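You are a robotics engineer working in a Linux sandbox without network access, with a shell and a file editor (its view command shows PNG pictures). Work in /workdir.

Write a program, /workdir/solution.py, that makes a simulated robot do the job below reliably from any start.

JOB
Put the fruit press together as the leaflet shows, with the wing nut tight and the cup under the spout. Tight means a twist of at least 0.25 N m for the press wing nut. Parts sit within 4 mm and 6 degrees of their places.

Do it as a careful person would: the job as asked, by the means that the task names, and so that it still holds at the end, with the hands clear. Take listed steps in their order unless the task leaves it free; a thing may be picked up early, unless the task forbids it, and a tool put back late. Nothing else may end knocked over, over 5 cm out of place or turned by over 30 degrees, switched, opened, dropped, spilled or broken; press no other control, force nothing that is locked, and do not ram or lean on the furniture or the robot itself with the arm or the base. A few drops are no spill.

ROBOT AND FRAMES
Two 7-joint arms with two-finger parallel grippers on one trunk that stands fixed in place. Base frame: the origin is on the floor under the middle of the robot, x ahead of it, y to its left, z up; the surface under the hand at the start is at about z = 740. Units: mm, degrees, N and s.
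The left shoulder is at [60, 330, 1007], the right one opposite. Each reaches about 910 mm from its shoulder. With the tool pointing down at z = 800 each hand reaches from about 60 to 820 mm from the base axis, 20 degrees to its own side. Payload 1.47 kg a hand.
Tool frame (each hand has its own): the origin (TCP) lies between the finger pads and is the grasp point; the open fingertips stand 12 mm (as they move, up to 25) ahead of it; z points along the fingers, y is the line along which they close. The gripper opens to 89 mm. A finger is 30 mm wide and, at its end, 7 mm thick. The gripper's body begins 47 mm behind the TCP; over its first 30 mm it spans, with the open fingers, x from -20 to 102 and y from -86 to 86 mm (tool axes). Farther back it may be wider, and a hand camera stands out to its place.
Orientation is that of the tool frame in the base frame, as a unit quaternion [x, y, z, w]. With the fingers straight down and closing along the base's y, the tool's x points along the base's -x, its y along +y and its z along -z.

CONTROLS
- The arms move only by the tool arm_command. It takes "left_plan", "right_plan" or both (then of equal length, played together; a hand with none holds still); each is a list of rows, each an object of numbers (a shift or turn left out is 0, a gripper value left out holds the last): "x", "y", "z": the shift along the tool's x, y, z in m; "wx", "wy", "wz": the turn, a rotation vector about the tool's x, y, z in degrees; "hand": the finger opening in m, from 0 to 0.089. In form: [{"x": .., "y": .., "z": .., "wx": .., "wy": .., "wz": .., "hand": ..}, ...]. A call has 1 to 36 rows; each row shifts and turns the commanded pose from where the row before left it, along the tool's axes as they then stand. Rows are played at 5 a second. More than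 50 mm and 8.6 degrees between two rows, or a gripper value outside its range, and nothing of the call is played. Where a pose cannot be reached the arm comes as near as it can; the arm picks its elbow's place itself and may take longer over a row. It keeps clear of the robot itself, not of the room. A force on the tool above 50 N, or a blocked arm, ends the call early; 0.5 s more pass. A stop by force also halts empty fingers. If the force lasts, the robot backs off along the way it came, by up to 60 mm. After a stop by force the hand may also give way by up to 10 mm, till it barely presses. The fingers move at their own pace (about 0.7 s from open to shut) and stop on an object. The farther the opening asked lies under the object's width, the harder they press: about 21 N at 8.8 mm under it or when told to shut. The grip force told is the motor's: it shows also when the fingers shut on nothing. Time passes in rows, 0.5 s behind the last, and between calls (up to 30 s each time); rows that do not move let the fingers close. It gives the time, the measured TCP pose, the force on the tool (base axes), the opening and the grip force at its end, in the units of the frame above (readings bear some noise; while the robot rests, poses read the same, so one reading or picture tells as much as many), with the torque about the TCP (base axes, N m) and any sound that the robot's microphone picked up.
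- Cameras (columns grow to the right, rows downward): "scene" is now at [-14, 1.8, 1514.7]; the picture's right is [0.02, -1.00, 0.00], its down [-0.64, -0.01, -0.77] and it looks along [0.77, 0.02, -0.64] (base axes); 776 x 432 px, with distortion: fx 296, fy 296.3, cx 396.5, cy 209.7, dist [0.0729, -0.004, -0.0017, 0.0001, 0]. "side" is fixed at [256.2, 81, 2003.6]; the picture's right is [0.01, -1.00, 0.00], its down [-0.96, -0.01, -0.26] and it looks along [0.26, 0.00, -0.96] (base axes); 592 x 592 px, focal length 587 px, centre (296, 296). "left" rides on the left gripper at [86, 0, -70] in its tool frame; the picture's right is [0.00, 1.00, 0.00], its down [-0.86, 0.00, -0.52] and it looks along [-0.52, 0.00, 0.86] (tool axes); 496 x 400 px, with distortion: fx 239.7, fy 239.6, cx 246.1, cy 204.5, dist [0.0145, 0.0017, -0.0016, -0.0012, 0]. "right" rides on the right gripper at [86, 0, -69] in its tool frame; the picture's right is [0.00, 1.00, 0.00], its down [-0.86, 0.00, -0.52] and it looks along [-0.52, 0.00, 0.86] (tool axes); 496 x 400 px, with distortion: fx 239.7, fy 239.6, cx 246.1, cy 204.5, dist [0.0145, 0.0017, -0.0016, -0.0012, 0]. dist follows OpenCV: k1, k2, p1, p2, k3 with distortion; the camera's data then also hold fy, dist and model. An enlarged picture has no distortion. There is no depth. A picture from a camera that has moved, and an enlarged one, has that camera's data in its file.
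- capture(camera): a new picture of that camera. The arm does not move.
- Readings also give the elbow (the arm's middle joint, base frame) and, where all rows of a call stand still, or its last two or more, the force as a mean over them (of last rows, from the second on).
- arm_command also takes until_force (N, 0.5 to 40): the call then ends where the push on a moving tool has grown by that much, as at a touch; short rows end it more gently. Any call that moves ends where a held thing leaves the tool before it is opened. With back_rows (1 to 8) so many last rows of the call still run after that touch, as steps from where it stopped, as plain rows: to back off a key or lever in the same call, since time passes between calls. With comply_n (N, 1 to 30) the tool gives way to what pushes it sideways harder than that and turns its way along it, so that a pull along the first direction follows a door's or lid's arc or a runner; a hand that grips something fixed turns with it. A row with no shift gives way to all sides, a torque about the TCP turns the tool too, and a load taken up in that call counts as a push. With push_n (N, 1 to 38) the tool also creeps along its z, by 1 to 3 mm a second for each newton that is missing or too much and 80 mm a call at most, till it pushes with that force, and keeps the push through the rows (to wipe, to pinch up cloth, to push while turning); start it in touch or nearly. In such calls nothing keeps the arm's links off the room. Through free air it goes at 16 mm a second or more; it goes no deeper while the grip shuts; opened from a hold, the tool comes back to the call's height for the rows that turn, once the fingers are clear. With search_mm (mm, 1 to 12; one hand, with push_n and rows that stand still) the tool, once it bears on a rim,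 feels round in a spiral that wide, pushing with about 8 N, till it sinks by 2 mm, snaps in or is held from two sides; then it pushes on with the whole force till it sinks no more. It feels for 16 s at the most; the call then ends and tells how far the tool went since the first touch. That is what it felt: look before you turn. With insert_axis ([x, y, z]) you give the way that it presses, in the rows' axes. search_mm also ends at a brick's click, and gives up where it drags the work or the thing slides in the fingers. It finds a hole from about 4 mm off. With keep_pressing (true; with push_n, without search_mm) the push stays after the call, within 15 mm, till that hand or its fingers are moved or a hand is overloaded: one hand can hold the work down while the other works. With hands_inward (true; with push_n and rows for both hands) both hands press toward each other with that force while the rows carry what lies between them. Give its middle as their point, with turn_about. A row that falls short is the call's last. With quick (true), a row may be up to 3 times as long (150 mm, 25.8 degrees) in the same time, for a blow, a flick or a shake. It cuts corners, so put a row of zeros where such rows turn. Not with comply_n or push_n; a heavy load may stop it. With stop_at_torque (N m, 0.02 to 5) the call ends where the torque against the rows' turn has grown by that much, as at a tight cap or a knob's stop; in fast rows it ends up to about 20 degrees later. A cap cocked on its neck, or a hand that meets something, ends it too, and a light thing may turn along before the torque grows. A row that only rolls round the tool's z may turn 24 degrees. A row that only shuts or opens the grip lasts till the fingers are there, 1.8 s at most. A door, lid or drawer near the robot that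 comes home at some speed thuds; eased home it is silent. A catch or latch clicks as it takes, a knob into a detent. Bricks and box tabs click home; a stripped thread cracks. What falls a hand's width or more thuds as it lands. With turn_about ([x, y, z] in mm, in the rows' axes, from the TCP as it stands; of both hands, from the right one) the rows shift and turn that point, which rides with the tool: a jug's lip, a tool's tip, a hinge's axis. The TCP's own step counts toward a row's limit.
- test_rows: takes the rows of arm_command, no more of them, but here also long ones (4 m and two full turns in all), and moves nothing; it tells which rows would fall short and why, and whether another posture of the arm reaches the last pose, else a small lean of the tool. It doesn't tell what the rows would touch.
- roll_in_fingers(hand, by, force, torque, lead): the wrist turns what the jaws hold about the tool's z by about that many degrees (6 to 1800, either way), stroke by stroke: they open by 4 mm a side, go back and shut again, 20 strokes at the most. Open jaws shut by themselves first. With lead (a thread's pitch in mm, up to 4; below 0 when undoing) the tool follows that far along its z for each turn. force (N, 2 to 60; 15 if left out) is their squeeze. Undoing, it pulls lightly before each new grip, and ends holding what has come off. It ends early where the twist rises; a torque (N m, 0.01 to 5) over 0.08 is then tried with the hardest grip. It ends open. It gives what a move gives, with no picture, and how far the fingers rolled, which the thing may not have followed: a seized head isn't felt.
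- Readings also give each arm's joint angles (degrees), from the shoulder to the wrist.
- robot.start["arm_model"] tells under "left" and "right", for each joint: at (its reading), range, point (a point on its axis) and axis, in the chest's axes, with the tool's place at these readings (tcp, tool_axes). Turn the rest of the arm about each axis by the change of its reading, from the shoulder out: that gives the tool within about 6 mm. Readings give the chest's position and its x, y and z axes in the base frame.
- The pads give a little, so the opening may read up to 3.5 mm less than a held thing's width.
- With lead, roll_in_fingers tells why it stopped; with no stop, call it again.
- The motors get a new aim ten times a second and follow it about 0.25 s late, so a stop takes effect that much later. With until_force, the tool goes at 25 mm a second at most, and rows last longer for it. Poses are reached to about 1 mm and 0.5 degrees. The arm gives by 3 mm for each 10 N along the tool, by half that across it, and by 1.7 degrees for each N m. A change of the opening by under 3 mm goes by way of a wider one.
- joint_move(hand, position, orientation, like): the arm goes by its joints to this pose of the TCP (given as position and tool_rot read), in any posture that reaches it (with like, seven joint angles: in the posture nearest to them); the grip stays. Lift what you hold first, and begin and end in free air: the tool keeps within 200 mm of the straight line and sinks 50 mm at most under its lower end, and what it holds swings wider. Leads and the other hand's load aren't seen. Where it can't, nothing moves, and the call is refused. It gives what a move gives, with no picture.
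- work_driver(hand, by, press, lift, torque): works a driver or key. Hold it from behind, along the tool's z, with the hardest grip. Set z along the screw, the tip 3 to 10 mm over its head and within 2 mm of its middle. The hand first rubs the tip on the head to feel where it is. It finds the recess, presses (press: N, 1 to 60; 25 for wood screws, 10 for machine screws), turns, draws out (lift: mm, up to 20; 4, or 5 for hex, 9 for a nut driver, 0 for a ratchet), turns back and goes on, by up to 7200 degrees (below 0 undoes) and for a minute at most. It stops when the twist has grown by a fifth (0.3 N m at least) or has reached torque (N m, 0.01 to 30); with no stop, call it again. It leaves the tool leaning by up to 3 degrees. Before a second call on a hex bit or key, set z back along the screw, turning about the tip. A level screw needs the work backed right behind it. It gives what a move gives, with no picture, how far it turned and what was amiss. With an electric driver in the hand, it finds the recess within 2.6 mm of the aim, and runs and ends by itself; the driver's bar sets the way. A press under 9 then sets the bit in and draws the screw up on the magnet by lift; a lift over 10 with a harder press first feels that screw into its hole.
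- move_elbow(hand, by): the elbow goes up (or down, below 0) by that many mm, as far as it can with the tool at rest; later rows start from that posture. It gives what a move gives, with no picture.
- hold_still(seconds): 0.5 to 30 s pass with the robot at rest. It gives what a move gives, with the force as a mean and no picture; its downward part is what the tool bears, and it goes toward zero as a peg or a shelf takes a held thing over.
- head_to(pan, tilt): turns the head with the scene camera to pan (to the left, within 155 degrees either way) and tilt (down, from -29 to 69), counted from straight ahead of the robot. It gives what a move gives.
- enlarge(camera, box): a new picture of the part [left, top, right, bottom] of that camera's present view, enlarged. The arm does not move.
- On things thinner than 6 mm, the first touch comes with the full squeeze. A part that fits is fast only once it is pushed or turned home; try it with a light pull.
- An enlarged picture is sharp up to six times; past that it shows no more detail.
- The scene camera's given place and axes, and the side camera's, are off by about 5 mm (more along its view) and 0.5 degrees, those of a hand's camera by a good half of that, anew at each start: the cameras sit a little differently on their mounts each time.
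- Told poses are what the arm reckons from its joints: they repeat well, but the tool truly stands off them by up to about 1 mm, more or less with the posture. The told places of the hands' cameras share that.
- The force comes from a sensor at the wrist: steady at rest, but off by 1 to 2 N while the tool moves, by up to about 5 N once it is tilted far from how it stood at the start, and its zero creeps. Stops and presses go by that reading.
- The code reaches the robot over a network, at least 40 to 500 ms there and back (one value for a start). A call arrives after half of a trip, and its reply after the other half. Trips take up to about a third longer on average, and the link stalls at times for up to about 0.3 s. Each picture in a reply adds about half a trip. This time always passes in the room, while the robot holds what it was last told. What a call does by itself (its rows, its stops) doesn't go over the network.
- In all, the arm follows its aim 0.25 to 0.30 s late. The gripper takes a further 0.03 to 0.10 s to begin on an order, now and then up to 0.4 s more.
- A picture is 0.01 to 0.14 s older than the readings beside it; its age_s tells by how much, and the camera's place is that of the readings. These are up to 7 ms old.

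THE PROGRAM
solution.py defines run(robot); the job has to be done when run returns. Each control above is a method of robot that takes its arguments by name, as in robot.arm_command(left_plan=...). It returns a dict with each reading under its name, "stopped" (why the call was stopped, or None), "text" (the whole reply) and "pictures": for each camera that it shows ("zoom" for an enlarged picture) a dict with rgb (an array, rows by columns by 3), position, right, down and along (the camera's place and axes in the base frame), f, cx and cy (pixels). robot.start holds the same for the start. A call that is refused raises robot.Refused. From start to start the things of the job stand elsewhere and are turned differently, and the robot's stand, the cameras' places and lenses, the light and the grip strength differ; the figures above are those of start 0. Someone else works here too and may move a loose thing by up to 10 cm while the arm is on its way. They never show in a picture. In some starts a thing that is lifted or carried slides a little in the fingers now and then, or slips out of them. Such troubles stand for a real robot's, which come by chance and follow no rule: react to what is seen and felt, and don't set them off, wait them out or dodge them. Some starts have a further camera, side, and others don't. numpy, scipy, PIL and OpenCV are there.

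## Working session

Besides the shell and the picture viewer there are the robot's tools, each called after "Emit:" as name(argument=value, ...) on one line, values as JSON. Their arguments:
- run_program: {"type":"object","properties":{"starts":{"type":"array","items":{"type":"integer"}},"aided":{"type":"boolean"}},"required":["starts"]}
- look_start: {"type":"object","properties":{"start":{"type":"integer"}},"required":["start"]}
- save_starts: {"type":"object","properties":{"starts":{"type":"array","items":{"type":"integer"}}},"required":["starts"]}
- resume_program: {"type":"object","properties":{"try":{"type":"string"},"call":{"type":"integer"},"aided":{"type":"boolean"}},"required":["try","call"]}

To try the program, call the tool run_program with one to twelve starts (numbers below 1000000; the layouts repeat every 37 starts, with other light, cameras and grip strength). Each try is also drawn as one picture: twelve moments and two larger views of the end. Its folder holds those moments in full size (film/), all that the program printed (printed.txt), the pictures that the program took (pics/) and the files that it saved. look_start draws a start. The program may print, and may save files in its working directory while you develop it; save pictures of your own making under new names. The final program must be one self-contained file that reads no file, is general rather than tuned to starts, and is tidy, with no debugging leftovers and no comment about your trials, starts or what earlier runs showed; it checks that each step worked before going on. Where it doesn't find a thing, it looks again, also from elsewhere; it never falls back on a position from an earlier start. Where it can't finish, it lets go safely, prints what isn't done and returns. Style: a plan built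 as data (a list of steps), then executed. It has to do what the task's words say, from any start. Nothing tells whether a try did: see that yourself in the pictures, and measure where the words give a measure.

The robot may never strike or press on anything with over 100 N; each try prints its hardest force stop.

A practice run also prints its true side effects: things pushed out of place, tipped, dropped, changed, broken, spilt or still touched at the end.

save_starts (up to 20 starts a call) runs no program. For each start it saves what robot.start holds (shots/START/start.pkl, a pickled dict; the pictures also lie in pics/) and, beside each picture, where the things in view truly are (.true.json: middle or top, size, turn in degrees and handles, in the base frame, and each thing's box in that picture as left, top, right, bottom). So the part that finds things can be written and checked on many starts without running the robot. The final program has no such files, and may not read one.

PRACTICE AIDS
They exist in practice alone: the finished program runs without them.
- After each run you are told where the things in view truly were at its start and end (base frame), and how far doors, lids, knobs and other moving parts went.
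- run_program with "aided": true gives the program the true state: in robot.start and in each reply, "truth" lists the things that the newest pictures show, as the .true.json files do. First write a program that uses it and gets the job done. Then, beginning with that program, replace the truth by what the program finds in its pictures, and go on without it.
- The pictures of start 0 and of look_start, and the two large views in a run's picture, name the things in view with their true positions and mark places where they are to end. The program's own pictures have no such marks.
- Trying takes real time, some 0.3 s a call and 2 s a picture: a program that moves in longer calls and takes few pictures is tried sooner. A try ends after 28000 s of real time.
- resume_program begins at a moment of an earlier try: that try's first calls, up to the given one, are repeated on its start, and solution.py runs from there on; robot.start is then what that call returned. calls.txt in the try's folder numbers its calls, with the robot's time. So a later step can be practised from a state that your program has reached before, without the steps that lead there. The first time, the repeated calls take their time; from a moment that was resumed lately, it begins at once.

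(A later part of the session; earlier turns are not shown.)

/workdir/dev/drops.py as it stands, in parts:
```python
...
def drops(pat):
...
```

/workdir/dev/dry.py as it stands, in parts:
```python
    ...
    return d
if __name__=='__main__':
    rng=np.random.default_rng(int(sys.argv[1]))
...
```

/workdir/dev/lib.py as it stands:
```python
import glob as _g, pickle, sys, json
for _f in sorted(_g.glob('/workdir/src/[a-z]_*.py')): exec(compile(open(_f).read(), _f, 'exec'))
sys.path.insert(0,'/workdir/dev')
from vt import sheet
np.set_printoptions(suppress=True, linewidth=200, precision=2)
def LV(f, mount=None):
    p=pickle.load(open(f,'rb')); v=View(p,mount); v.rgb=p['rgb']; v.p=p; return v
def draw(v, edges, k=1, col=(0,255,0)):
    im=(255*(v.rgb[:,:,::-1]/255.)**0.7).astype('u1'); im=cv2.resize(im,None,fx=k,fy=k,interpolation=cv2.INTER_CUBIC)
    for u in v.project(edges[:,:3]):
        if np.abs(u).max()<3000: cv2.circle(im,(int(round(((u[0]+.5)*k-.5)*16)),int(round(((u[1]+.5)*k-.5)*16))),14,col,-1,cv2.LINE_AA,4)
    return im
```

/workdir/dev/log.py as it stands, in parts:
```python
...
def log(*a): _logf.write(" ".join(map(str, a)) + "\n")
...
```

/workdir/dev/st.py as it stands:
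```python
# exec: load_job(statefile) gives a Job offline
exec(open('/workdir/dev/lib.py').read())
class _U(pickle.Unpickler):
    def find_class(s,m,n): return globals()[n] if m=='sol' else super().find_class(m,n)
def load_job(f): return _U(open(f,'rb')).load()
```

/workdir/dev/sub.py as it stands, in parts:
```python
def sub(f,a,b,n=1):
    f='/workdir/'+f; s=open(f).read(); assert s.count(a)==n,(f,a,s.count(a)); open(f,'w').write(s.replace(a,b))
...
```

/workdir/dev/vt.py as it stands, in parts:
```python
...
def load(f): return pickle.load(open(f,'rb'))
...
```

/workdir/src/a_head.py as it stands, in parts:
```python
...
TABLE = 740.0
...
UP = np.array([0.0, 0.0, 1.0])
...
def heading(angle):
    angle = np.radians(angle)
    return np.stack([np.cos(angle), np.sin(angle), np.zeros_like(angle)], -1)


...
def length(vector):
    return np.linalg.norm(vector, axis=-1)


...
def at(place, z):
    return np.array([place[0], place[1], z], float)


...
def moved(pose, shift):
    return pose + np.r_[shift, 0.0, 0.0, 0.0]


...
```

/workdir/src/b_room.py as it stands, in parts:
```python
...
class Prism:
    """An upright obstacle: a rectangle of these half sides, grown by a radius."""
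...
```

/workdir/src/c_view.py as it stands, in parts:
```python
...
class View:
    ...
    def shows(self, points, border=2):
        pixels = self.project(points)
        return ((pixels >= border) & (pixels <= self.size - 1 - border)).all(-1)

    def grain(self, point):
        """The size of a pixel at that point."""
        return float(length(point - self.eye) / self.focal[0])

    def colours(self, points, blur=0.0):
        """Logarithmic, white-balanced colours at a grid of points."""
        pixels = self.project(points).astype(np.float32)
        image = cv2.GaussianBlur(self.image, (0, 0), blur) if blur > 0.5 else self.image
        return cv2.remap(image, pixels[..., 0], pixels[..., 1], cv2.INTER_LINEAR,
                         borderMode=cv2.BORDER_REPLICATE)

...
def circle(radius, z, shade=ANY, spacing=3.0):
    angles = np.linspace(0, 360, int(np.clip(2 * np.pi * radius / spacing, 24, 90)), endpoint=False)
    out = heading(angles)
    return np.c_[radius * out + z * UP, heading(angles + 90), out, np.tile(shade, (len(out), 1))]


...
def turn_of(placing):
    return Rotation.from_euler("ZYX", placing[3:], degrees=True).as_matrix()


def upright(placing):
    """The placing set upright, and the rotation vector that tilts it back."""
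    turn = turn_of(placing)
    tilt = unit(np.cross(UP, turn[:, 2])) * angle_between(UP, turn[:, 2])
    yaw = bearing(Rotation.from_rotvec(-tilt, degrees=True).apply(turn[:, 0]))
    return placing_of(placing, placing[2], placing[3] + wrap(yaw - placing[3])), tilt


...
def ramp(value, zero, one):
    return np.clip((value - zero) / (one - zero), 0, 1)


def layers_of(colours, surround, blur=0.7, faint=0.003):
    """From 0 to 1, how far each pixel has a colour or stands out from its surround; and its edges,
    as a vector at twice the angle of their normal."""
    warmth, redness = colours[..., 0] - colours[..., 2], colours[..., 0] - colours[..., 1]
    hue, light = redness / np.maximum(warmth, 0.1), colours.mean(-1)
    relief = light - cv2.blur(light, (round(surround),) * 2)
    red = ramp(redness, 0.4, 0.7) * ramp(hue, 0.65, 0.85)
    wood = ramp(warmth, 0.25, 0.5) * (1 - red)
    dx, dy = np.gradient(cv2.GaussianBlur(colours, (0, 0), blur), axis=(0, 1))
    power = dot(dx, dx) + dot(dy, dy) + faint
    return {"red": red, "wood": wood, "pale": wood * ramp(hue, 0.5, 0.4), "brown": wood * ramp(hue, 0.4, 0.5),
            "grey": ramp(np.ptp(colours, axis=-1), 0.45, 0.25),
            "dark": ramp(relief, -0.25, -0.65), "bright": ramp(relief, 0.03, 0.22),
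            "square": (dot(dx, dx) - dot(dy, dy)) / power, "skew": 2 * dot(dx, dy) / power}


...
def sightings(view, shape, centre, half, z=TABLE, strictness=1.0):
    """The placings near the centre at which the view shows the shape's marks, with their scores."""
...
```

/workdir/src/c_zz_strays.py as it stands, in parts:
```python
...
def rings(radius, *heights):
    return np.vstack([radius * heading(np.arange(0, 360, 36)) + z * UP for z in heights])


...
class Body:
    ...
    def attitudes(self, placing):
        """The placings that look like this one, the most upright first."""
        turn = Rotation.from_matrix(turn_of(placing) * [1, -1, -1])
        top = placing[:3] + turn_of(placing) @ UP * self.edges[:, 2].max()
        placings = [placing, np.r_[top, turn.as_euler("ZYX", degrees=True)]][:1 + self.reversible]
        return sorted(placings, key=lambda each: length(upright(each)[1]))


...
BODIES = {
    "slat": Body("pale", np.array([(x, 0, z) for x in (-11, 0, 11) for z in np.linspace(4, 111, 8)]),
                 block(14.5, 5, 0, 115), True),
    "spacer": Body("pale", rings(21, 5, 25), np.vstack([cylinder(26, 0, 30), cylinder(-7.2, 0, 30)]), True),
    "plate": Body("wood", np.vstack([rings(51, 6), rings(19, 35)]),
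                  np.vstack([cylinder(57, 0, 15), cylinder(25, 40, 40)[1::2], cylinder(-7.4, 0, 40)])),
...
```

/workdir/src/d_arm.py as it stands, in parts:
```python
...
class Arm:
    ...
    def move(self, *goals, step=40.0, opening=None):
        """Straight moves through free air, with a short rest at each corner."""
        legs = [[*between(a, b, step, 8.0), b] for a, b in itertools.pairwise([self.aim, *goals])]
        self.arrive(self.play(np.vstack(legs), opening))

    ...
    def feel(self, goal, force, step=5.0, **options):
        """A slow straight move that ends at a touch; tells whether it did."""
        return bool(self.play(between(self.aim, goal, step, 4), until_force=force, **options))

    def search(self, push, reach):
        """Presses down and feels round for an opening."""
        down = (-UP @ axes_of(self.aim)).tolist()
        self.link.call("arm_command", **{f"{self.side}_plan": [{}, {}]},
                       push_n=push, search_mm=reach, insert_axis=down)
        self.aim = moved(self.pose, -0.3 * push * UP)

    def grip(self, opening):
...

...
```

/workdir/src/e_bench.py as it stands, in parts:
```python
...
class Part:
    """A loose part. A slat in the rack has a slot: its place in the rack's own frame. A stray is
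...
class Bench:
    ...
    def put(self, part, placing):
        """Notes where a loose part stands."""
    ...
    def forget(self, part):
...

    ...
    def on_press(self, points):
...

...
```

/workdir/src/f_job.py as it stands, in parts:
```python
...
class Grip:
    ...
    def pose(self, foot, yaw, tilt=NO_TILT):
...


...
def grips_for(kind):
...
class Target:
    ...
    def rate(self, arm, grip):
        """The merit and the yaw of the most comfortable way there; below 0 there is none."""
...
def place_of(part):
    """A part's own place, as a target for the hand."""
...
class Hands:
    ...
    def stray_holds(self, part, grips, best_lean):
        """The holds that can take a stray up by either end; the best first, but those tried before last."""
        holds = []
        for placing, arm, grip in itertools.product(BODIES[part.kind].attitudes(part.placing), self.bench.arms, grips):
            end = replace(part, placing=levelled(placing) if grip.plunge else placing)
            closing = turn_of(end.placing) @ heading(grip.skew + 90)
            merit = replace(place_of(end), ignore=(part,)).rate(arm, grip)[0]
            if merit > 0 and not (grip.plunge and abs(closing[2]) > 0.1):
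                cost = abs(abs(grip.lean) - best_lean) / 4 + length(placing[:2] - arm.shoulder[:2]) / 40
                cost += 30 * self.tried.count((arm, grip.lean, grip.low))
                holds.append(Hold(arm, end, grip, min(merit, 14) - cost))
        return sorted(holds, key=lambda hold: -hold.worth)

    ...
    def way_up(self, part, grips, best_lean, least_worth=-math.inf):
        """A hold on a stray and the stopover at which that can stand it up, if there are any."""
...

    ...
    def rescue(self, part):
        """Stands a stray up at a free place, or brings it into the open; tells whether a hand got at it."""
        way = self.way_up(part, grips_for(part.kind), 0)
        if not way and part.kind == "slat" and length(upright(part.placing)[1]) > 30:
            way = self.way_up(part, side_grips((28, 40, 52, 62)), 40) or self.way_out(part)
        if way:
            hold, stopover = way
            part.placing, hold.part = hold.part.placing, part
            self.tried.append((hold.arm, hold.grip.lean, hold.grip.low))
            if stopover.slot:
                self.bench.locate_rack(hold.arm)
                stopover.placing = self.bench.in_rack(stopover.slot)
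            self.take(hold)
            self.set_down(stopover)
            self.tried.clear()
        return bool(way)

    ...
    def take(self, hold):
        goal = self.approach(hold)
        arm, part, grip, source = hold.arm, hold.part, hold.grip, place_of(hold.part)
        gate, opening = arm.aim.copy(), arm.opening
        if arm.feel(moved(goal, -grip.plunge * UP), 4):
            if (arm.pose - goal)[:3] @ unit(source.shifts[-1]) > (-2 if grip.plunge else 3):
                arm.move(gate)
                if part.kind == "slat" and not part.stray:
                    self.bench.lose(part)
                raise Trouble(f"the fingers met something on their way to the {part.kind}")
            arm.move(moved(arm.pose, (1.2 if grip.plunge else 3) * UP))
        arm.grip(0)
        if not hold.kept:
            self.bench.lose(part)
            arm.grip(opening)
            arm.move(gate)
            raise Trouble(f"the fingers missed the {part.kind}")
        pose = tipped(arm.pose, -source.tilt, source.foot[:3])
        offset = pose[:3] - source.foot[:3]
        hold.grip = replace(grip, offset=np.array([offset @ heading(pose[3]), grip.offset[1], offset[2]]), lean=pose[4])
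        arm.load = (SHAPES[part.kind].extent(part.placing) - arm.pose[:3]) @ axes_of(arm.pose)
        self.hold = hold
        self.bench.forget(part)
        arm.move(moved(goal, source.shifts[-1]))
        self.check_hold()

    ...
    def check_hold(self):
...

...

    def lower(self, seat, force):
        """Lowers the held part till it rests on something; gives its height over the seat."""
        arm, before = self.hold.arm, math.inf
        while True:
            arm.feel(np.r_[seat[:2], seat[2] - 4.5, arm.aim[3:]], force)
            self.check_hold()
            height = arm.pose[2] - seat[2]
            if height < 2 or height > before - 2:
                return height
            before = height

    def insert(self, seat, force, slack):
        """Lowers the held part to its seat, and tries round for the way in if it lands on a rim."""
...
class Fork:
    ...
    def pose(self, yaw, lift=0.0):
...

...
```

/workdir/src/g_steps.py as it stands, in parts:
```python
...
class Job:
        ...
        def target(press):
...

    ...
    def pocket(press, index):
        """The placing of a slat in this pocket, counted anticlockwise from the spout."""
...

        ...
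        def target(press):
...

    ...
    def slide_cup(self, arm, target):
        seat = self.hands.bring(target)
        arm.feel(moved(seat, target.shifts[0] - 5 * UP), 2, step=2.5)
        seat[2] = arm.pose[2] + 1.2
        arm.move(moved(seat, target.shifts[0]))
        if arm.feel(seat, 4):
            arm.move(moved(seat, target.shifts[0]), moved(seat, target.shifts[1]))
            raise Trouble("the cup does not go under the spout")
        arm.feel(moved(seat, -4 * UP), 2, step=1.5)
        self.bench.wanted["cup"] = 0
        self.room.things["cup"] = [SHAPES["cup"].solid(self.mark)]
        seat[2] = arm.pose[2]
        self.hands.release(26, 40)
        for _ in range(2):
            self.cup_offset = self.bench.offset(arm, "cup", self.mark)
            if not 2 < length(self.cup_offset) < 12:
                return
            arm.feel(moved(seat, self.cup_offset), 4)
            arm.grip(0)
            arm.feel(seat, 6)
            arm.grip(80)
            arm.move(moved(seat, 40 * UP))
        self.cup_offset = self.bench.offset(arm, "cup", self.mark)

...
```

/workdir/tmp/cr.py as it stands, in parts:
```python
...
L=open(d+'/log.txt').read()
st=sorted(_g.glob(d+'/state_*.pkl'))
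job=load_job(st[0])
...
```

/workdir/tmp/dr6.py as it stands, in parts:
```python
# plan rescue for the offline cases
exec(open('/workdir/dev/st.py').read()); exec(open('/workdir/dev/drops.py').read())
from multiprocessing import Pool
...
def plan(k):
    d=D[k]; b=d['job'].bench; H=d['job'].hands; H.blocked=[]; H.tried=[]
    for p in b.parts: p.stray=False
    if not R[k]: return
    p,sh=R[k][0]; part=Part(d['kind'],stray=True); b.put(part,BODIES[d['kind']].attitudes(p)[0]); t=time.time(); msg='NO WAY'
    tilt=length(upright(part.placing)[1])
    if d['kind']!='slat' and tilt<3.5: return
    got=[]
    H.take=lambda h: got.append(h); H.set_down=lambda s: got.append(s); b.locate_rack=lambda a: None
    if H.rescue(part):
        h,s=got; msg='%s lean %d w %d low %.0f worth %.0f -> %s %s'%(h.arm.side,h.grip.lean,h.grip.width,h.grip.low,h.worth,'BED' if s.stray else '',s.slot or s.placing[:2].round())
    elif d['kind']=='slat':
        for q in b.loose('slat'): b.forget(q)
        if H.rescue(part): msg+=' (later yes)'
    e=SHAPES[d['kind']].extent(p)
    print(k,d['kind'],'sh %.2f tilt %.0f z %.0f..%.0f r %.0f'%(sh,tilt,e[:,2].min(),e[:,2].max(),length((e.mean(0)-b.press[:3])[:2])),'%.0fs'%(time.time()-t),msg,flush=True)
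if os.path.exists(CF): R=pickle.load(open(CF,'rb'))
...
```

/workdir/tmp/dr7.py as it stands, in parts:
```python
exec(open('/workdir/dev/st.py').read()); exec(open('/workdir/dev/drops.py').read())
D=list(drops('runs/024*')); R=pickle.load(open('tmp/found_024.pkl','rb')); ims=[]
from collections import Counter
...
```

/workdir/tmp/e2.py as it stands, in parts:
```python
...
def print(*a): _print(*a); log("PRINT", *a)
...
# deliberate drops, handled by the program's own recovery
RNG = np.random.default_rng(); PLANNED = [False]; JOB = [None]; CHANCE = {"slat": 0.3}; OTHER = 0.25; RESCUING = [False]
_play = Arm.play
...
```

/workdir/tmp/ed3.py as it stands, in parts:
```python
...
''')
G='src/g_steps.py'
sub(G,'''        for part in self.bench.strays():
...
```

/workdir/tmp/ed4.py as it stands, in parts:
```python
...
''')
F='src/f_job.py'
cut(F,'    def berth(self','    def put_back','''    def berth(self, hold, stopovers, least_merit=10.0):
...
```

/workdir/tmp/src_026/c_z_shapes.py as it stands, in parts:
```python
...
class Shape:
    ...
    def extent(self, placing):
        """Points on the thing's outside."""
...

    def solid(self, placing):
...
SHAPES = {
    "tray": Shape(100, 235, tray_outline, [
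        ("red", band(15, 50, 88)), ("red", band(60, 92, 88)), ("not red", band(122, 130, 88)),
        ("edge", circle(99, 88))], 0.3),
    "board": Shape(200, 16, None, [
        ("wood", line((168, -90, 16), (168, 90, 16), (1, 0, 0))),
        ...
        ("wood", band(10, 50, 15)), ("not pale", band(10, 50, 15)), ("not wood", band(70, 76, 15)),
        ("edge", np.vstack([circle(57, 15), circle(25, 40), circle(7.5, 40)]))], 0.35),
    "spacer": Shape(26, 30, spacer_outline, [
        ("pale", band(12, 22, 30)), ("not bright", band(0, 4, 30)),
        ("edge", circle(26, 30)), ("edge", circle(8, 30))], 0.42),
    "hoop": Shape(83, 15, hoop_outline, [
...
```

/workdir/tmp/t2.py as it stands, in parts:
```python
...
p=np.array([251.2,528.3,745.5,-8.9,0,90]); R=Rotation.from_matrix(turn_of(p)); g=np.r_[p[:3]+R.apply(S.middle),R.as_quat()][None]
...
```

```bash
cd /workdir && cat > tmp/t3.py <<'EOF'
exec(open('/workdir/dev/lib.py').read())
from collections import defaultdict
for d in sorted(_g.glob('runs/0[23]*')):
    S=defaultdict(list)
    for f in sorted(_g.glob(d+'/p*.pkl'))[:70]:
        v=LV(f)
        if v.p['cam'] not in('left','right','scene'): continue
        for t in v.p.get('truth') or []:
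            c=np.array(t['centre'])
            if 'spacer' in t['name'] and c[2]<760: pts=c+rings(17,15)
            elif 'slat' in t['name'] and t['tilt']==0: pts=c+np.array([[0,0,57.5]])+np.outer([-5,0,5],heading(t['yaw']))
            else: continue
            if v.shows(pts).all() and (v.p['cam']!='scene' or v.focal[0]>400) and ('spacer' in t['name'] or v.grain(c)<0.6):
                col=np.median(v.colours(pts[None])[0],0); w=col[0]-col[2]
                if w>0.12: S[(t['name'][:6],v.p['cam'][0])].append((w,(col[0]-col[1])/w))
    if S: print(d[5:],' '.join('%s/%s w%.2f-%.2f h%.2f'%(k[0][:2],k[1],np.percentile(np.array(x)[:,0],10),np.median(np.array(x)[:,0]),np.median(np.array(x)[:,1])) for k,x in sorted(S.items())))
EOF
python3 tmp/t3.py
```

```text
020_start0 pr/l w0.38-0.47 h0.38 pr/r w0.27-0.44 h0.27 sp/l w0.57-0.61 h0.34 sp/r w0.35-0.51 h0.31 sp/s w0.46-0.49 h0.24
020_start9 pr/l w0.32-0.52 h0.36 pr/r w0.16-0.42 h0.37 sp/r w0.28-0.32 h0.28 sp/s w0.38-0.48 h0.25
021_start0 pr/l w0.32-0.50 h0.38 pr/r w0.27-0.40 h0.28 sp/l w0.57-0.61 h0.31 sp/r w0.28-0.50 h0.31 sp/s w0.46-0.49 h0.24
021_start12 pr/l w0.34-0.51 h0.37 pr/r w0.53-0.53 h0.36 sp/l w0.48-0.48 h0.31 sp/r w0.51-0.58 h0.37 sp/s w0.50-0.56 h0.30
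021_start5 pr/l w0.38-0.50 h0.36 pr/r w0.19-0.20 h0.21 sp/r w0.32-0.53 h0.40 sp/s w0.49-0.54 h0.30
021_start9 pr/l w0.34-0.52 h0.37 pr/r w0.16-0.52 h0.35 sp/l w0.42-0.42 h0.25 sp/r w0.27-0.36 h0.27 sp/s w0.38-0.48 h0.25
022_start41 pr/r w0.25-0.53 h0.36 sp/l w0.56-0.56 h0.31 sp/r w0.41-0.50 h0.34 sp/s w0.64-0.70 h0.35
022_start44 pr/l w0.19-0.60 h0.38 pr/r w0.28-0.52 h0.37 sp/r w0.29-0.37 h0.28 sp/s w0.42-0.43 h0.26
022_start47 pr/l w0.25-0.45 h0.37 sp/l w0.49-0.51 h0.30 sp/r w0.19-0.31 h0.27 sp/s w0.50-0.53 h0.25
022_start55 pr/l w0.34-0.54 h0.37 pr/r w0.18-0.59 h0.34 sp/r w0.39-0.48 h0.28 sp/s w0.39-0.45 h0.33
023_start39 pr/l w0.40-0.52 h0.34 sp/l w0.46-0.49 h0.29 sp/r w0.39-0.49 h0.33 sp/s w0.50-0.60 h0.29
023_start40 pr/l w0.50-0.56 h0.38 sp/l w0.50-0.54 h0.30 sp/r w0.46-0.56 h0.34 sp/s w0.58-0.59 h0.31
023_start43 pr/l w0.46-0.54 h0.37 sp/l w0.41-0.44 h0.29 sp/r w0.58-0.68 h0.36 sp/s w0.55-0.58 h0.30
023_start45 pr/l w0.41-0.49 h0.36 sp/l w0.54-0.61 h0.35 sp/r w0.43-0.53 h0.33 sp/s w0.57-0.64 h0.35
023_start48 pr/l w0.42-0.51 h0.33 sp/l w0.19-0.46 h0.34 sp/r w0.26-0.54 h0.33 sp/s w0.44-0.57 h0.32
023_start50 pr/l w0.49-0.64 h0.40 sp/l w0.38-0.49 h0.30 sp/s w0.58-0.64 h0.30
024_start38 pr/l w0.42-0.54 h0.38 sp/l w0.34-0.39 h0.27 sp/r w0.29-0.39 h0.28 sp/s w0.43-0.59 h0.32
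024_start51 pr/l w0.48-0.53 h0.40 sp/l w0.36-0.48 h0.29 sp/r w0.39-0.52 h0.31 sp/s w0.53-0.63 h0.35
024_start52 pr/l w0.54-0.74 h0.40 sp/r w0.44-0.50 h0.35 sp/s w0.51-0.56 h0.31
024_start53 pr/l w0.44-0.48 h0.37 sp/l w0.27-0.47 h0.32 sp/r w0.36-0.47 h0.33 sp/s w0.52-0.56 h0.32
024_start54 pr/l w0.39-0.45 h0.38 sp/l w0.43-0.44 h0.38 sp/r w0.38-0.38 h0.24 sp/s w0.55-0.63 h0.36
024_start56 pr/l w0.53-0.60 h0.36 sp/l w0.69-0.70 h0.36 sp/r w0.52-0.53 h0.33 sp/s w0.51-0.61 h0.30
025_start74 sp/l w0.55-0.57 h0.34 sp/r w0.47-0.51 h0.31 sp/s w0.53-0.54 h0.34
025_start76 sp/l w0.43-0.54 h0.34 sp/r w0.48-0.60 h0.32 sp/s w0.43-0.54 h0.37
025_start77 sp/l w0.52-0.54 h0.29 sp/r w0.16-0.52 h0.27 sp/s w0.56-0.63 h0.31
025_start79 sp/l w0.51-0.51 h0.25 sp/r w0.51-0.60 h0.33 sp/s w0.43-0.51 h0.28
026_start75 pr/l w0.50-0.58 h0.29 sp/l w0.48-0.49 h0.29 sp/r w0.15-0.52 h0.35 sp/s w0.55-0.58 h0.33
026_start78 sp/l w0.59-0.59 h0.33 sp/r w0.46-0.54 h0.34 sp/s w0.54-0.59 h0.34
029_start74 pr/l w0.25-0.31 h0.23 sp/l w0.23-0.55 h0.34 sp/r w0.40-0.40 h0.29 sp/s w0.52-0.55 h0.35
029_start77 pr/l w0.36-0.50 h0.34 sp/l w0.38-0.52 h0.29 sp/s w0.57-0.64 h0.31
030_start80 pr/l w0.24-0.44 h0.30 sp/l w0.23-0.53 h0.33 sp/s w0.56-0.59 h0.31
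030_start89 pr/l w0.32-0.39 h0.21 sp/l w0.21-0.39 h0.21 sp/r w0.41-0.49 h0.22 sp/s w0.47-0.49 h0.21
```

```bash
cd /workdir && cat > dev/surv.py <<'EOF'
# survey margins over all runs: python3 dev/surv.py [kinds]
exec(open('/workdir/dev/st.py').read())
import re,os
from multiprocessing import Pool
KINDS=sys.argv[1:] or ['plate','spacer','hoop','washer','nut','cup','rack']
def one(d):
    L=open(d+'/log.txt').read(); m=re.search(r'STATE (\d+)',L)
    if not m or 'resumed' in L: return
    n=[int(k) for k in re.findall(r"#(\d+) enlarge \{'camera': 'scene'",L[:m.start()])][-2:]
    try: b=load_job(d+'/state_%s.pkl'%m.group(1)).bench
    except Exception as e: return
    V=[LV(d+'/p%03d.pkl'%k,b.head_mount) for k in n]; out=[]
    for kind in KINDS:
        true=[b.rack] if kind=='rack' else [p.placing for p in b.parts if p.kind==kind]
        S=[s for v in V for s in sightings(v,SHAPES[kind],b.press,b.TABLE_HALF,TABLE,0.3)]
        S=[s for s in S if kind=='rack' or not b.on_press(np.linspace(at(s[1],TABLE+SHAPES[kind].height),V[0].eye,80))]
        t=min([max([s for s,p in S if length((p-q)[:2])<25]+[0]) for q in true]+[9]); f=max([s for s,p in S if all(length((p-q)[:2])>=25 for q in true)]+[0])
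        out.append((t,f))
    return d[5:],out
with Pool(2) as P: R=[r for r in P.map(one,sorted(_g.glob('runs/0[2-9]*')),1) if r]
for k,kind in enumerate(KINDS):
    T=sorted((r[1][k][0],r[0]) for r in R); F=sorted(((r[1][k][1],r[0]) for r in R),reverse=True)
    print(kind,'thr',SHAPES[kind].least_score,'true',' '.join('%.2f(%s)'%(s,n[1:3]+n[9:]) for s,n in T[:4]),'med %.2f'%T[len(T)//2][0],'| false',' '.join('%.2f(%s)'%(s,n[1:3]+n[9:]) for s,n in F[:3]))
print(len(R))
EOF
export OMP_NUM_THREADS=1 OPENBLAS_NUM_THREADS=1; time python3 dev/surv.py; sed -i 's/wood = ramp(warmth, 0.25, 0.5)/wood = ramp(warmth, 0.15, 0.3)/' src/c_view.py; python3 dev/surv.py plate spacer rack; python3 tmp/t2.py
```

```text
plate thr 0.35 true 0.34(3089) 0.40(2675) 0.41(2241) 0.41(209) med 0.69 | false 0.81(2574) 0.81(2454) 0.72(2576)
spacer thr 0.42 true 0.00(2340) 0.00(2577) 0.00(2678) 0.00(2977) med 0.80 | false 0.91(2456) 0.89(2438) 0.88(2454)
hoop thr 0.4 true 0.89(2244) 0.90(2454) 0.91(2453) 0.92(2345) med 0.95 | false 0.00(3089) 0.00(3080) 0.00(2977)
washer thr 0.36 true 0.00(200) 0.00(210) 0.00(2574) 0.00(2974) med 0.66 | false 0.28(2576) 0.27(210) 0.27(2453)
nut thr 0.38 true 0.00(2339) 0.00(2576) 0.29(2348) 0.30(2453) med 0.64 | false 0.27(2350) 0.27(2348) 0.26(2453)
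cup thr 0.55 true 0.58(2678) 0.62(2348) 0.62(2345) 0.66(2241) med 0.83 | false 0.39(2675) 0.39(2350) 0.38(2452)
rack thr 0.12 true 0.33(2247) 0.33(2456) 0.34(219) 0.34(209) med 0.42 | false 0.30(2244) 0.27(2247) 0.25(2454)
31
plate thr 0.35 true 0.34(3089) 0.41(2675) 0.41(2241) 0.41(209) med 0.69 | false 0.81(2454) 0.81(2574) 0.72(2453)
spacer thr 0.42 true 0.00(2340) 0.00(2577) 0.00(2678) 0.00(2977) med 0.84 | false 0.92(2456) 0.91(2438) 0.89(2452)
rack thr 0.12 true 0.32(2247) 0.32(2974) 0.33(2456) 0.33(2574) med 0.39 | false 0.30(2244) 0.27(2247) 0.24(2454)
31
[0.76] [array([0.38], dtype=float32), array([0.44], dtype=float32), array([0.41], dtype=float32)]
0.70126134 [5.48 5.4  5.2 ] [234 214 165]
0.66352785 [5.49 5.43 5.23] [235 217 169]
0.92262506 [5.58 5.49 5.21] [254 232 170]
[[233.64 414.5  744.16 171.31  -7.35  89.51]]
real	1m41.523s
user	3m12.920s
sys	0m3.136s
```

```bash
cd /workdir && sed -i "s/if not m or 'resumed' in L: return/if not m or 'resumed' in L or d[5:8] in('024','025'): return/" dev/surv.py && export OMP_NUM_THREADS=1 && python3 dev/surv.py plate spacer nut; grep -n brown src/*.py | cut -c1-100
```

```text
plate thr 0.35 true 0.34(3089) 0.41(2675) 0.41(2241) 0.41(209) med 0.64 | false 0.19(2675) 0.19(2348) 0.19(2345)
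spacer thr 0.42 true 0.00(2340) 0.00(2678) 0.00(2977) 0.28(2241) med 0.84 | false 0.42(219) 0.41(2241) 0.40(209)
nut thr 0.38 true 0.00(2339) 0.29(2348) 0.41(2350) 0.45(2974) med 0.64 | false 0.27(2350) 0.27(2348) 0.23(3080)
22
src/c_view.py:221:    return {"red": red, "wood": wood, "pale": wood * ramp(hue, 0.5, 0.4), "brown":
```

```bash
cd /workdir && export OMP_NUM_THREADS=1 && sed -i 's/wood = ramp(warmth, 0.15, 0.3)/wood = ramp(warmth, 0.25, 0.5)/' src/c_view.py; sed -i 's/T\[:4\]/T[:7]/' dev/surv.py; python3 dev/surv.py spacer;  sed -i 's/wood = ramp(warmth, 0.25, 0.5)/wood = ramp(warmth, 0.18, 0.4)/' src/c_view.py; python3 dev/surv.py spacer; sed -i 's/wood = ramp(warmth, 0.18, 0.4)/wood = ramp(warmth, 0.14, 0.28)/' src/c_view.py; python3 dev/surv.py spacer
```

```text
spacer thr 0.42 true 0.00(2340) 0.00(2678) 0.00(2977) 0.27(2241) 0.50(219) 0.50(209) 0.67(2255) med 0.79 | false 0.42(219) 0.41(2241) 0.40(209)
22
spacer thr 0.42 true 0.00(2340) 0.00(2678) 0.00(2977) 0.27(2241) 0.72(219) 0.72(209) 0.80(2255) med 0.82 | false 0.42(219) 0.41(2241) 0.40(209)
22
spacer thr 0.42 true 0.00(2340) 0.00(2678) 0.00(2977) 0.28(2241) 0.80(2255) 0.80(2348) 0.80(215) med 0.84 | false 0.42(219) 0.41(2241) 0.40(209)
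22
```

```bash
cd /workdir && cat > tmp/ed5.py <<'EOF'
import sys; sys.path.insert(0,'dev')
from sub import sub, cut
sub('src/c_view.py',''', "brown": wood * ramp(hue, 0.4, 0.5),
            "grey"''',''',
            "grey"''')
sub('src/c_z_shapes.py','circle(7.5, 40)]))], 0.35)','circle(7.5, 40)]))], 0.28)')
sub('src/c_z_shapes.py','("edge", circle(8, 30))], 0.42)','("edge", circle(8, 30))], 0.52)')
F='src/f_job.py'
sub(F,'merit = replace(place_of(end), ignore=(part,)).rate(arm, grip)[0]','merit = place_of(end).rate(arm, grip)[0]')
sub(F,'''        way = self.way_up(part, grips_for(part.kind), 0)
''','''        solids = self.bench.room.things.pop(part)
        way = self.way_up(part, grips_for(part.kind), 0)
''')
sub(F,'''        if way:
            hold, stopover = way
''','''        self.bench.room.things[part] = solids
        if way:
            hold, stopover = way
''')
sub(F,'arm.move(moved(goal, source.shifts[-1]))','arm.move(moved(goal, length(source.shifts[-1]) * UP))')
EOF
python3 tmp/ed5.py; cat > tmp/dr8.py <<'EOF'
# all lying slats seen so far, in the worst late state: rack empty, basket nearly full
exec(open('/workdir/dev/st.py').read()); exec(open('/workdir/dev/drops.py').read())
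from multiprocessing import Pool
import time
C=[]
if os.path.exists('tmp/lying.pkl'): C=pickle.load(open('tmp/lying.pkl','rb'))
else:
    for d,r in zip(drops('runs/024*'),pickle.load(open('tmp/found_024.pkl','rb'))):
        if r and length(upright(BODIES['slat'].attitudes(r[0][0])[0])[1])>30: C.append(('runs/%s/state_%d.pkl'%(d['run'],d['call']),r[0][0]))
    for d in sorted(_g.glob('runs/029*')+_g.glob('runs/03*')):
        st=sorted(_g.glob(d+'/state_*'))[0]; seen=[]
        for m in re.finditer(r'-> \[(.*?)\] share (\S+)',open(d+'/log.txt').read()):
            p=np.array(m.group(1).split(),float); c=p[:3]+turn_of(p)@(57.5*UP)
            if float(m.group(2))>0.7 and length(upright(BODIES['slat'].attitudes(p)[0])[1])>30 and all(length(c-s)>5 for s in seen): seen.append(c); C.append((st,p))
    pickle.dump(C,open('tmp/lying.pkl','wb'))
def setup(k):
    f,p=C[k]; job=load_job(f); b=job.bench; H=job.hands; H.blocked=[]; H.tried=[]
    for q in list(b.parts):
        if q.kind in('slat','spacer','plate'): b.forget(q)
        else: q.stray=False
    c=p[:3]+turn_of(p)@(57.5*UP); r=length((c-b.press[:3])[:2])
    b.room.things['stack']=[Prism(b.press,946,26)]; b.room.things['basket']=[SHAPES['slat'].solid(job.pocket(b.press,i)) for i in range(12) if r>110]
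    part=Part('slat',stray=True); b.put(part,BODIES['slat'].attitudes(p)[0]); return job,b,H,part,p,r
def plan(k):
    job,b,H,part,p,r=setup(k); t=time.time(); msg='NO WAY'; got=[]
    H.take=lambda h: got.append(h); H.set_down=lambda s: got.append(s); b.locate_rack=lambda a: None
    if H.rescue(part):
        h,s=got; msg='%s lean %d w %d low %.0f worth %.0f -> %s %s'%(h.arm.side,h.grip.lean,h.grip.width,h.grip.low,h.worth,'BED' if s.stray else '',s.slot or s.placing[:2].round())
    e=SHAPES['slat'].extent(p)
    print(k,C[k][0][5:16],'tilt %.0f z %.0f..%.0f r %.0f'%(length(upright(part.placing)[1]),e[:,2].min(),e[:,2].max(),r),'%.0fs'%(time.time()-t),msg,flush=True)
if __name__=='__main__':
    with Pool(2) as P: P.map(plan,range(len(C)),1)
EOF
export OMP_NUM_THREADS=1; python3 tmp/dr8.py | sort -n
```

```text
0 024_start38 tilt 89 z 739..750 r 140 1s NO WAY
1 024_start51 tilt 88 z 737..770 r 192 0s left lean -62 w 10 low 76 worth -3 ->  (-90, -66, 6.0)
2 024_start51 tilt 82 z 754..788 r 154 0s left lean 40 w 29 low 83 worth 1 ->  (-90, -66, 6.0)
3 024_start52 tilt 89 z 737..749 r 211 0s left lean 40 w 29 low 83 worth -16 ->  (-90, -66, 6.0)
4 024_start53 tilt 70 z 738..788 r 174 0s left lean 40 w 29 low 83 worth 4 ->  (-90, 0, 6.0)
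5 024_start53 tilt 98 z 739..771 r 127 0s left lean 62 w 29 low 76 worth -10 ->  (-90, 0, 6.0)
6 024_start53 tilt 82 z 739..772 r 137 1s NO WAY
7 024_start54 tilt 90 z 761..772 r 315 0s left lean 40 w 29 low 83 worth 3 ->  (-30, 0, 6.0)
8 024_start56 tilt 91 z 738..750 r 188 1s left lean 90 w 29 low 72 worth 0 -> BED [364. 477.]
9 024_start56 tilt 65 z 731..788 r 202 0s left lean 52 w 29 low 79 worth -5 ->  [684. 295.]
10 024_start56 tilt 90 z 759..773 r 263 0s left lean 40 w 29 low 83 worth -0 ->  (30, 66, 6.0)
11 024_start56 tilt 83 z 738..763 r 244 0s left lean 62 w 29 low 54 worth -9 ->  [684. 295.]
12 029_start74 tilt 90 z 762..772 r 174 0s left lean 40 w 29 low 83 worth -0 ->  (-30, 66, 6.0)
13 029_start74 tilt 90 z 756..767 r 111 1s NO WAY
14 029_start74 tilt 47 z 825..912 r 51 0s left lean 40 w 29 low 61 worth 0 ->  (-90, 66, 6.0)
15 029_start77 tilt 90 z 834..845 r 38 0s right lean -40 w 29 low 83 worth -5 ->  (-90, 0, 6.0)
16 029_start77 tilt 73 z 814..861 r 54 0s left lean 40 w 29 low 83 worth 2 ->  (-90, 66, 6.0)
17 029_start77 tilt 81 z 741..769 r 231 0s right lean -40 w 29 low 39 worth 6 ->  (-90, 66, 6.0)
18 029_start77 tilt 90 z 741..752 r 242 0s right lean -62 w 29 low 32 worth 1 ->  [ 443. -197.]
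19 030_start80 tilt 35 z 750..861 r 256 0s left lean 0 w 10 low 99 worth 6 ->  (-30, 66, 6.0)
20 030_start80 tilt 89 z 739..752 r 270 0s left lean -40 w 29 low 83 worth 9 ->  [243. 377.]
21 030_start80 tilt 89 z 756..768 r 110 1s NO WAY
22 030_start80 tilt 92 z 756..774 r 140 0s left lean -52 w 29 low 79 worth 2 ->  [563. 377.]
23 030_start89 tilt 91 z 739..753 r 170 0s right lean 62 w 29 low 76 worth -12 ->  [343.  -7.]
24 030_start89 tilt 90 z 741..752 r 142 1s NO WAY
25 030_start89 tilt 80 z 739..770 r 190 0s right lean 62 w 29 low 76 worth -19 ->  [343.  -7.]
```

```bash
cd /workdir && cat > tmp/ed6.py <<'EOF'
import sys; sys.path.insert(0,'dev')
from sub import sub, cut
G='src/g_steps.py'
sub(G,'''        arm.feel(moved(seat, target.shifts[0] - 5 * UP), 2, step=2.5)
        seat[2] = arm.pose[2] + 1.2
        arm.move(moved(seat, target.shifts[0]))
        if arm.feel(seat, 4):
''','''        self.hands.lower(moved(seat, target.shifts[0]), 2, step=2.5)
        seat[2] = arm.pose[2] + 1.2
        arm.move(moved(seat, target.shifts[0]))
        if arm.feel(seat, 4):
            self.hands.check_hold()
''')
F='src/f_job.py'
sub(F,'def lower(self, seat, force):','def lower(self, seat, force, step=5.0):')
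sub(F,'arm.aim[3:]], force)\n            self.check_hold()','arm.aim[3:]], force, step)\n            self.check_hold()')
EOF
python3 tmp/ed6.py; sed -i 's/CHANCE = {"slat": 0.3}; OTHER = 0.25/CHANCE = {"slat": 0.1}; OTHER = 0.45/' dev/inj.py; cat dev/e.py dev/inj.py > tmp/e2.py && dev/mk.sh tmp/e2.py
```

```text
(no output)
```

Emit:
run_program(starts=[76,79,82,85], aided=true)

```text
start 76: the program ran to its end; ended at 1016 s after 415 calls; force stops 0; side effects: none; picture: runs/031_start76/film.png
truly, at the start (base frame, mm): fruit press base middle [399.0, 249.0, 857.0], turned -90.0 degrees; press slat middle [369.0, 625.0, 803.0], turned -90.0 degrees; press slat middle [369.0, 565.0, 803.0], turned -90.0 degrees; press slat middle [369.0, 505.0, 803.0], turned -90.0 degrees; press slat middle [369.0, 445.0, 803.0], turned -90.0 degrees; press slat middle [435.0, 625.0, 803.0], turned -90.0 degrees; press slat middle [435.0, 565.0, 803.0], turned -90.0 degrees; press slat middle [435.0, 505.0, 803.0], turned -90.0 degrees; press slat middle [435.0, 445.0, 803.0], turned -90.0 degrees; press slat middle [501.0, 625.0, 803.0], turned -90.0 degrees; press slat middle [501.0, 565.0, 803.0], turned -90.0 degrees; press slat middle [501.0, 505.0, 803.0], turned -90.0 degrees; press slat middle [501.0, 445.0, 803.0], turned -90.0 degrees; pressing plate middle [347.0, -143.0, 760.0], turned 0.0 degrees; spacer block middle [310.0, 23.0, 755.0], turned -139.0 degrees; spacer block middle [582.0, 167.0, 755.0], turned -143.0 degrees
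truly, at the end (base frame, mm): fruit press base middle [399.0, 249.0, 857.0], turned -90.0 degrees; press slat middle [460.0, 322.0, 873.0], turned 120.0 degrees; press slat middle [435.0, 227.0, 873.0], turned -150.0 degrees; press slat middle [412.0, 256.0, 848.0], turned -122.0 degrees; press slat middle [399.0, 217.0, 873.0], turned 180.0 degrees; press slat middle [339.0, 323.0, 873.0], turned -120.0 degrees; press slat middle [435.0, 347.0, 873.0], turned 150.0 degrees; press slat middle [470.0, 287.0, 873.0], turned 90.0 degrees; press slat middle [460.0, 252.0, 873.0], turned -120.0 degrees; press slat middle [339.0, 252.0, 873.0], turned 120.0 degrees; press slat middle [329.0, 287.0, 873.0], turned 90.0 degrees; press slat middle [365.0, 348.0, 873.0], turned -150.0 degrees; press slat middle [400.0, 357.0, 873.0], turned 180.0 degrees; pressing plate middle [400.0, 286.0, 836.0], turned -89.0 degrees; spacer block middle [400.0, 286.0, 871.0], turned 96.0 degrees; spacer block middle [399.0, 287.0, 931.0], turned -133.0 degrees
put spacer 1 on the spindle: the spacer has been moved
put spacer 2 on the spindle: the right hand did not arrive: a held thing left the tool
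stand slat 2 in its pocket: the left hand did not arrive: a held thing left the tool
stand slat 12 in its pocket: no slat is at hand
stand slat 12 in its pocket: no slat is at hand
stand slat 12 in its pocket: no slat is at hand
stand slat 12 in its pocket: no slat is at hand
stand slat 12 in its pocket: no slat is at hand
stand slat 12 in its pocket: no slat is at hand
stand slat 12 in its pocket: no slat is at hand
GAVE UP stand slat 12 in its pocket

start 79: the program ran to its end; ended at 715 s after 300 calls; force stops 0; side effects: none; picture: runs/031_start79/film.png
truly, at the start (base frame, mm): fruit press base middle [505.0, 147.0, 857.0], turned -89.0 degrees; press slat middle [435.0, 519.0, 803.0], turned -89.0 degrees; press slat middle [436.0, 459.0, 803.0], turned -89.0 degrees; press slat middle [437.0, 399.0, 803.0], turned -89.0 degrees; press slat middle [438.0, 339.0, 803.0], turned -89.0 degrees; press slat middle [501.0, 520.0, 803.0], turned -89.0 degrees; press slat middle [502.0, 460.0, 803.0], turned -89.0 degrees; press slat middle [503.0, 400.0, 803.0], turned -89.0 degrees; press slat middle [504.0, 340.0, 803.0], turned -89.0 degrees; press slat middle [567.0, 522.0, 803.0], turned -89.0 degrees; press slat middle [568.0, 462.0, 803.0], turned -89.0 degrees; press slat middle [569.0, 402.0, 803.0], turned -89.0 degrees; press slat middle [570.0, 342.0, 803.0], turned -89.0 degrees; pressing plate middle [402.0, -282.0, 760.0], turned 97.0 degrees; spacer block middle [334.0, 51.0, 755.0], turned 42.0 degrees; spacer block middle [496.0, -83.0, 755.0], turned -135.0 degrees
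truly, at the end (base frame, mm): fruit press base middle [505.0, 147.0, 857.0], turned -89.0 degrees; press slat middle [435.0, 519.0, 803.0], turned -89.0 degrees; press slat middle [436.0, 459.0, 803.0], turned -89.0 degrees; press slat middle [437.0, 399.0, 803.0], turned -89.0 degrees; press slat middle [438.0, 339.0, 803.0], turned -89.0 degrees; press slat middle [501.0, 520.0, 803.0], turned -89.0 degrees; press slat middle [502.0, 460.0, 803.0], turned -89.0 degrees; press slat middle [503.0, 400.0, 803.0], turned -89.0 degrees; press slat middle [504.0, 340.0, 803.0], turned -89.0 degrees; press slat middle [567.0, 522.0, 803.0], turned -89.0 degrees; press slat middle [568.0, 462.0, 803.0], turned -89.0 degrees; press slat middle [569.0, 402.0, 803.0], turned -89.0 degrees; press slat middle [570.0, 342.0, 803.0], turned -89.0 degrees; pressing plate middle [506.0, 185.0, 836.0], turned 145.0 degrees; spacer block middle [505.0, 185.0, 931.0], turned -141.0 degrees; spacer block middle [506.0, 185.0, 871.0], turned -135.0 degrees
put the pressing plate on the spindle: the right hand did not arrive: a held thing left the tool
put spacer 1 on the spindle: the left hand did not arrive: a held thing left the tool
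put spacer 1 on the spindle: the spacer has been moved
put spacer 2 on the spindle: the left hand did not arrive: stopped in row 3 (left hand): the held thing left the tool; the commanded pose is now the measured one
put spacer 2 on the spindle: the left hand did not arrive: a held thing left the tool
stand slat 1 in its pocket: the rack is not where it was
stand slat 1 in its pocket: the rack is not where it was
stand slat 1 in its pocket: the rack is not where it was
stand slat 1 in its pocket: the rack is not where it was
stand slat 1 in its pocket: the rack is not where it was
stand slat 1 in its pocket: the rack is not where it was
stand slat 1 in its pocket: the rack is not where it was
GAVE UP stand slat 1 in its pocket

start 82: the program ran to its end; ended at 1014 s after 470 calls; force stops 0; side effects: none; picture: runs/031_start82/film.png
truly, at the start (base frame, mm): fruit press base middle [406.0, 164.0, 857.0], turned -91.0 degrees; press slat middle [464.0, 599.0, 803.0], turned -117.0 degrees; press slat middle [437.0, 546.0, 803.0], turned -117.0 degrees; press slat middle [410.0, 492.0, 803.0], turned -117.0 degrees; press slat middle [382.0, 439.0, 803.0], turned -117.0 degrees; press slat middle [523.0, 569.0, 803.0], turned -117.0 degrees; press slat middle [496.0, 516.0, 803.0], turned -117.0 degrees; press slat middle [468.0, 462.0, 803.0], turned -117.0 degrees; press slat middle [441.0, 409.0, 803.0], turned -117.0 degrees; press slat middle [582.0, 539.0, 803.0], turned -117.0 degrees; press slat middle [554.0, 485.0, 803.0], turned -117.0 degrees; press slat middle [527.0, 432.0, 803.0], turned -117.0 degrees; press slat middle [500.0, 379.0, 803.0], turned -117.0 degrees; pressing plate middle [419.0, -253.0, 760.0], turned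 -90.0 degrees; spacer block middle [562.0, -18.0, 755.0], turned -1.0 degrees; spacer block middle [395.0, -68.0, 755.0], turned 176.0 degrees
truly, at the end (base frame, mm): fruit press base middle [406.0, 164.0, 857.0], turned -91.0 degrees; press slat middle [346.0, 238.0, 873.0], turned -121.0 degrees; press slat middle [468.0, 235.0, 873.0], turned 119.0 degrees; press slat middle [440.0, 141.0, 874.0], turned -151.0 degrees; press slat middle [405.0, 132.0, 874.0], turned 179.0 degrees; press slat middle [345.0, 167.0, 874.0], turned 119.0 degrees; press slat middle [408.0, 272.0, 874.0], turned 179.0 degrees; press slat middle [477.0, 199.0, 873.0], turned 89.0 degrees; press slat middle [466.0, 166.0, 873.0], turned -121.0 degrees; press slat middle [370.0, 142.0, 874.0], turned 149.0 degrees; press slat middle [337.0, 203.0, 873.0], turned 89.0 degrees; press slat middle [372.0, 263.0, 874.0], turned -151.0 degrees; press slat middle [444.0, 262.0, 874.0], turned 149.0 degrees; pressing plate middle [407.0, 202.0, 836.0], turned 56.0 degrees; spacer block middle [407.0, 202.0, 931.0], turned 5.0 degrees; spacer block middle [407.0, 201.0, 871.0], turned 139.0 degrees
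put spacer 1 on the spindle: the right hand did not arrive: a held thing left the tool
put spacer 3 on the spindle: the left hand did not arrive: a held thing left the tool
stand slat 4 in its pocket: the left hand did not arrive: a held thing left the tool
stand slat 10 in its pocket: the left hand did not arrive: a held thing left the tool
put the washer on the spindle: the left hand did not arrive: a held thing left the tool
put the washer on the spindle: no washer is at hand
put the washer on the spindle: no washer is at hand
put the washer on the spindle: no washer is at hand
put the washer on the spindle: no washer is at hand
put the washer on the spindle: no washer is at hand
put the washer on the spindle: no washer is at hand
GAVE UP put the washer on the spindle

start 85: the program ran to its end; ended at 1757 s after 722 calls; force stops 0; side effects: none; picture: runs/031_start85/film.png
truly, at the start (base frame, mm): fruit press base middle [404.0, 124.0, 857.0], turned -89.0 degrees; press slat middle [330.0, 522.0, 803.0], turned -91.0 degrees; press slat middle [329.0, 462.0, 803.0], turned -91.0 degrees; press slat middle [328.0, 402.0, 803.0], turned -91.0 degrees; press slat middle [327.0, 342.0, 803.0], turned -91.0 degrees; press slat middle [396.0, 521.0, 803.0], turned -91.0 degrees; press slat middle [395.0, 461.0, 803.0], turned -91.0 degrees; press slat middle [394.0, 401.0, 803.0], turned -91.0 degrees; press slat middle [393.0, 341.0, 803.0], turned -91.0 degrees; press slat middle [462.0, 520.0, 803.0], turned -91.0 degrees; press slat middle [461.0, 460.0, 803.0], turned -91.0 degrees; press slat middle [460.0, 400.0, 803.0], turned -91.0 degrees; press slat middle [459.0, 340.0, 803.0], turned -91.0 degrees; pressing plate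 middle [369.0, -336.0, 760.0], turned -157.0 degrees; spacer block middle [233.0, 28.0, 755.0], turned 160.0 degrees; spacer block middle [461.0, -98.0, 755.0], turned 32.0 degrees
truly, at the end (base frame, mm): fruit press base middle [404.0, 124.0, 857.0], turned -89.0 degrees; press slat middle [404.0, 92.0, 873.0], turned -179.0 degrees; press slat middle [473.0, 162.0, 873.0], turned 91.0 degrees; press slat middle [343.0, 126.0, 873.0], turned -60.0 degrees; press slat middle [369.0, 100.0, 873.0], turned 150.0 degrees; press slat middle [438.0, 222.0, 873.0], turned 151.0 degrees; press slat middle [464.0, 197.0, 873.0], turned 121.0 degrees; press slat middle [464.0, 128.0, 873.0], turned -120.0 degrees; press slat middle [439.0, 102.0, 873.0], turned -150.0 degrees; press slat middle [333.0, 161.0, 873.0], turned 91.0 degrees; press slat middle [342.0, 196.0, 873.0], turned -120.0 degrees; press slat middle [368.0, 222.0, 873.0], turned -149.0 degrees; press slat middle [403.0, 231.0, 873.0], turned -180.0 degrees; pressing plate middle [404.0, 162.0, 836.0], turned 173.0 degrees; spacer block middle [404.0, 162.0, 871.0], turned 49.0 degrees; spacer block middle [403.0, 162.0, 901.0], turned -28.0 degrees
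stand slat 12 in its pocket: the left hand did not arrive: a held thing left the tool
stand slat 12 in its pocket: no slat is at hand
stand slat 12 in its pocket: no slat is at hand
stand slat 12 in its pocket: no slat is at hand
fit the hoop over the slats: the right hand did not arrive: a held thing left the tool
start the wing nut: the nut is not where it was
```

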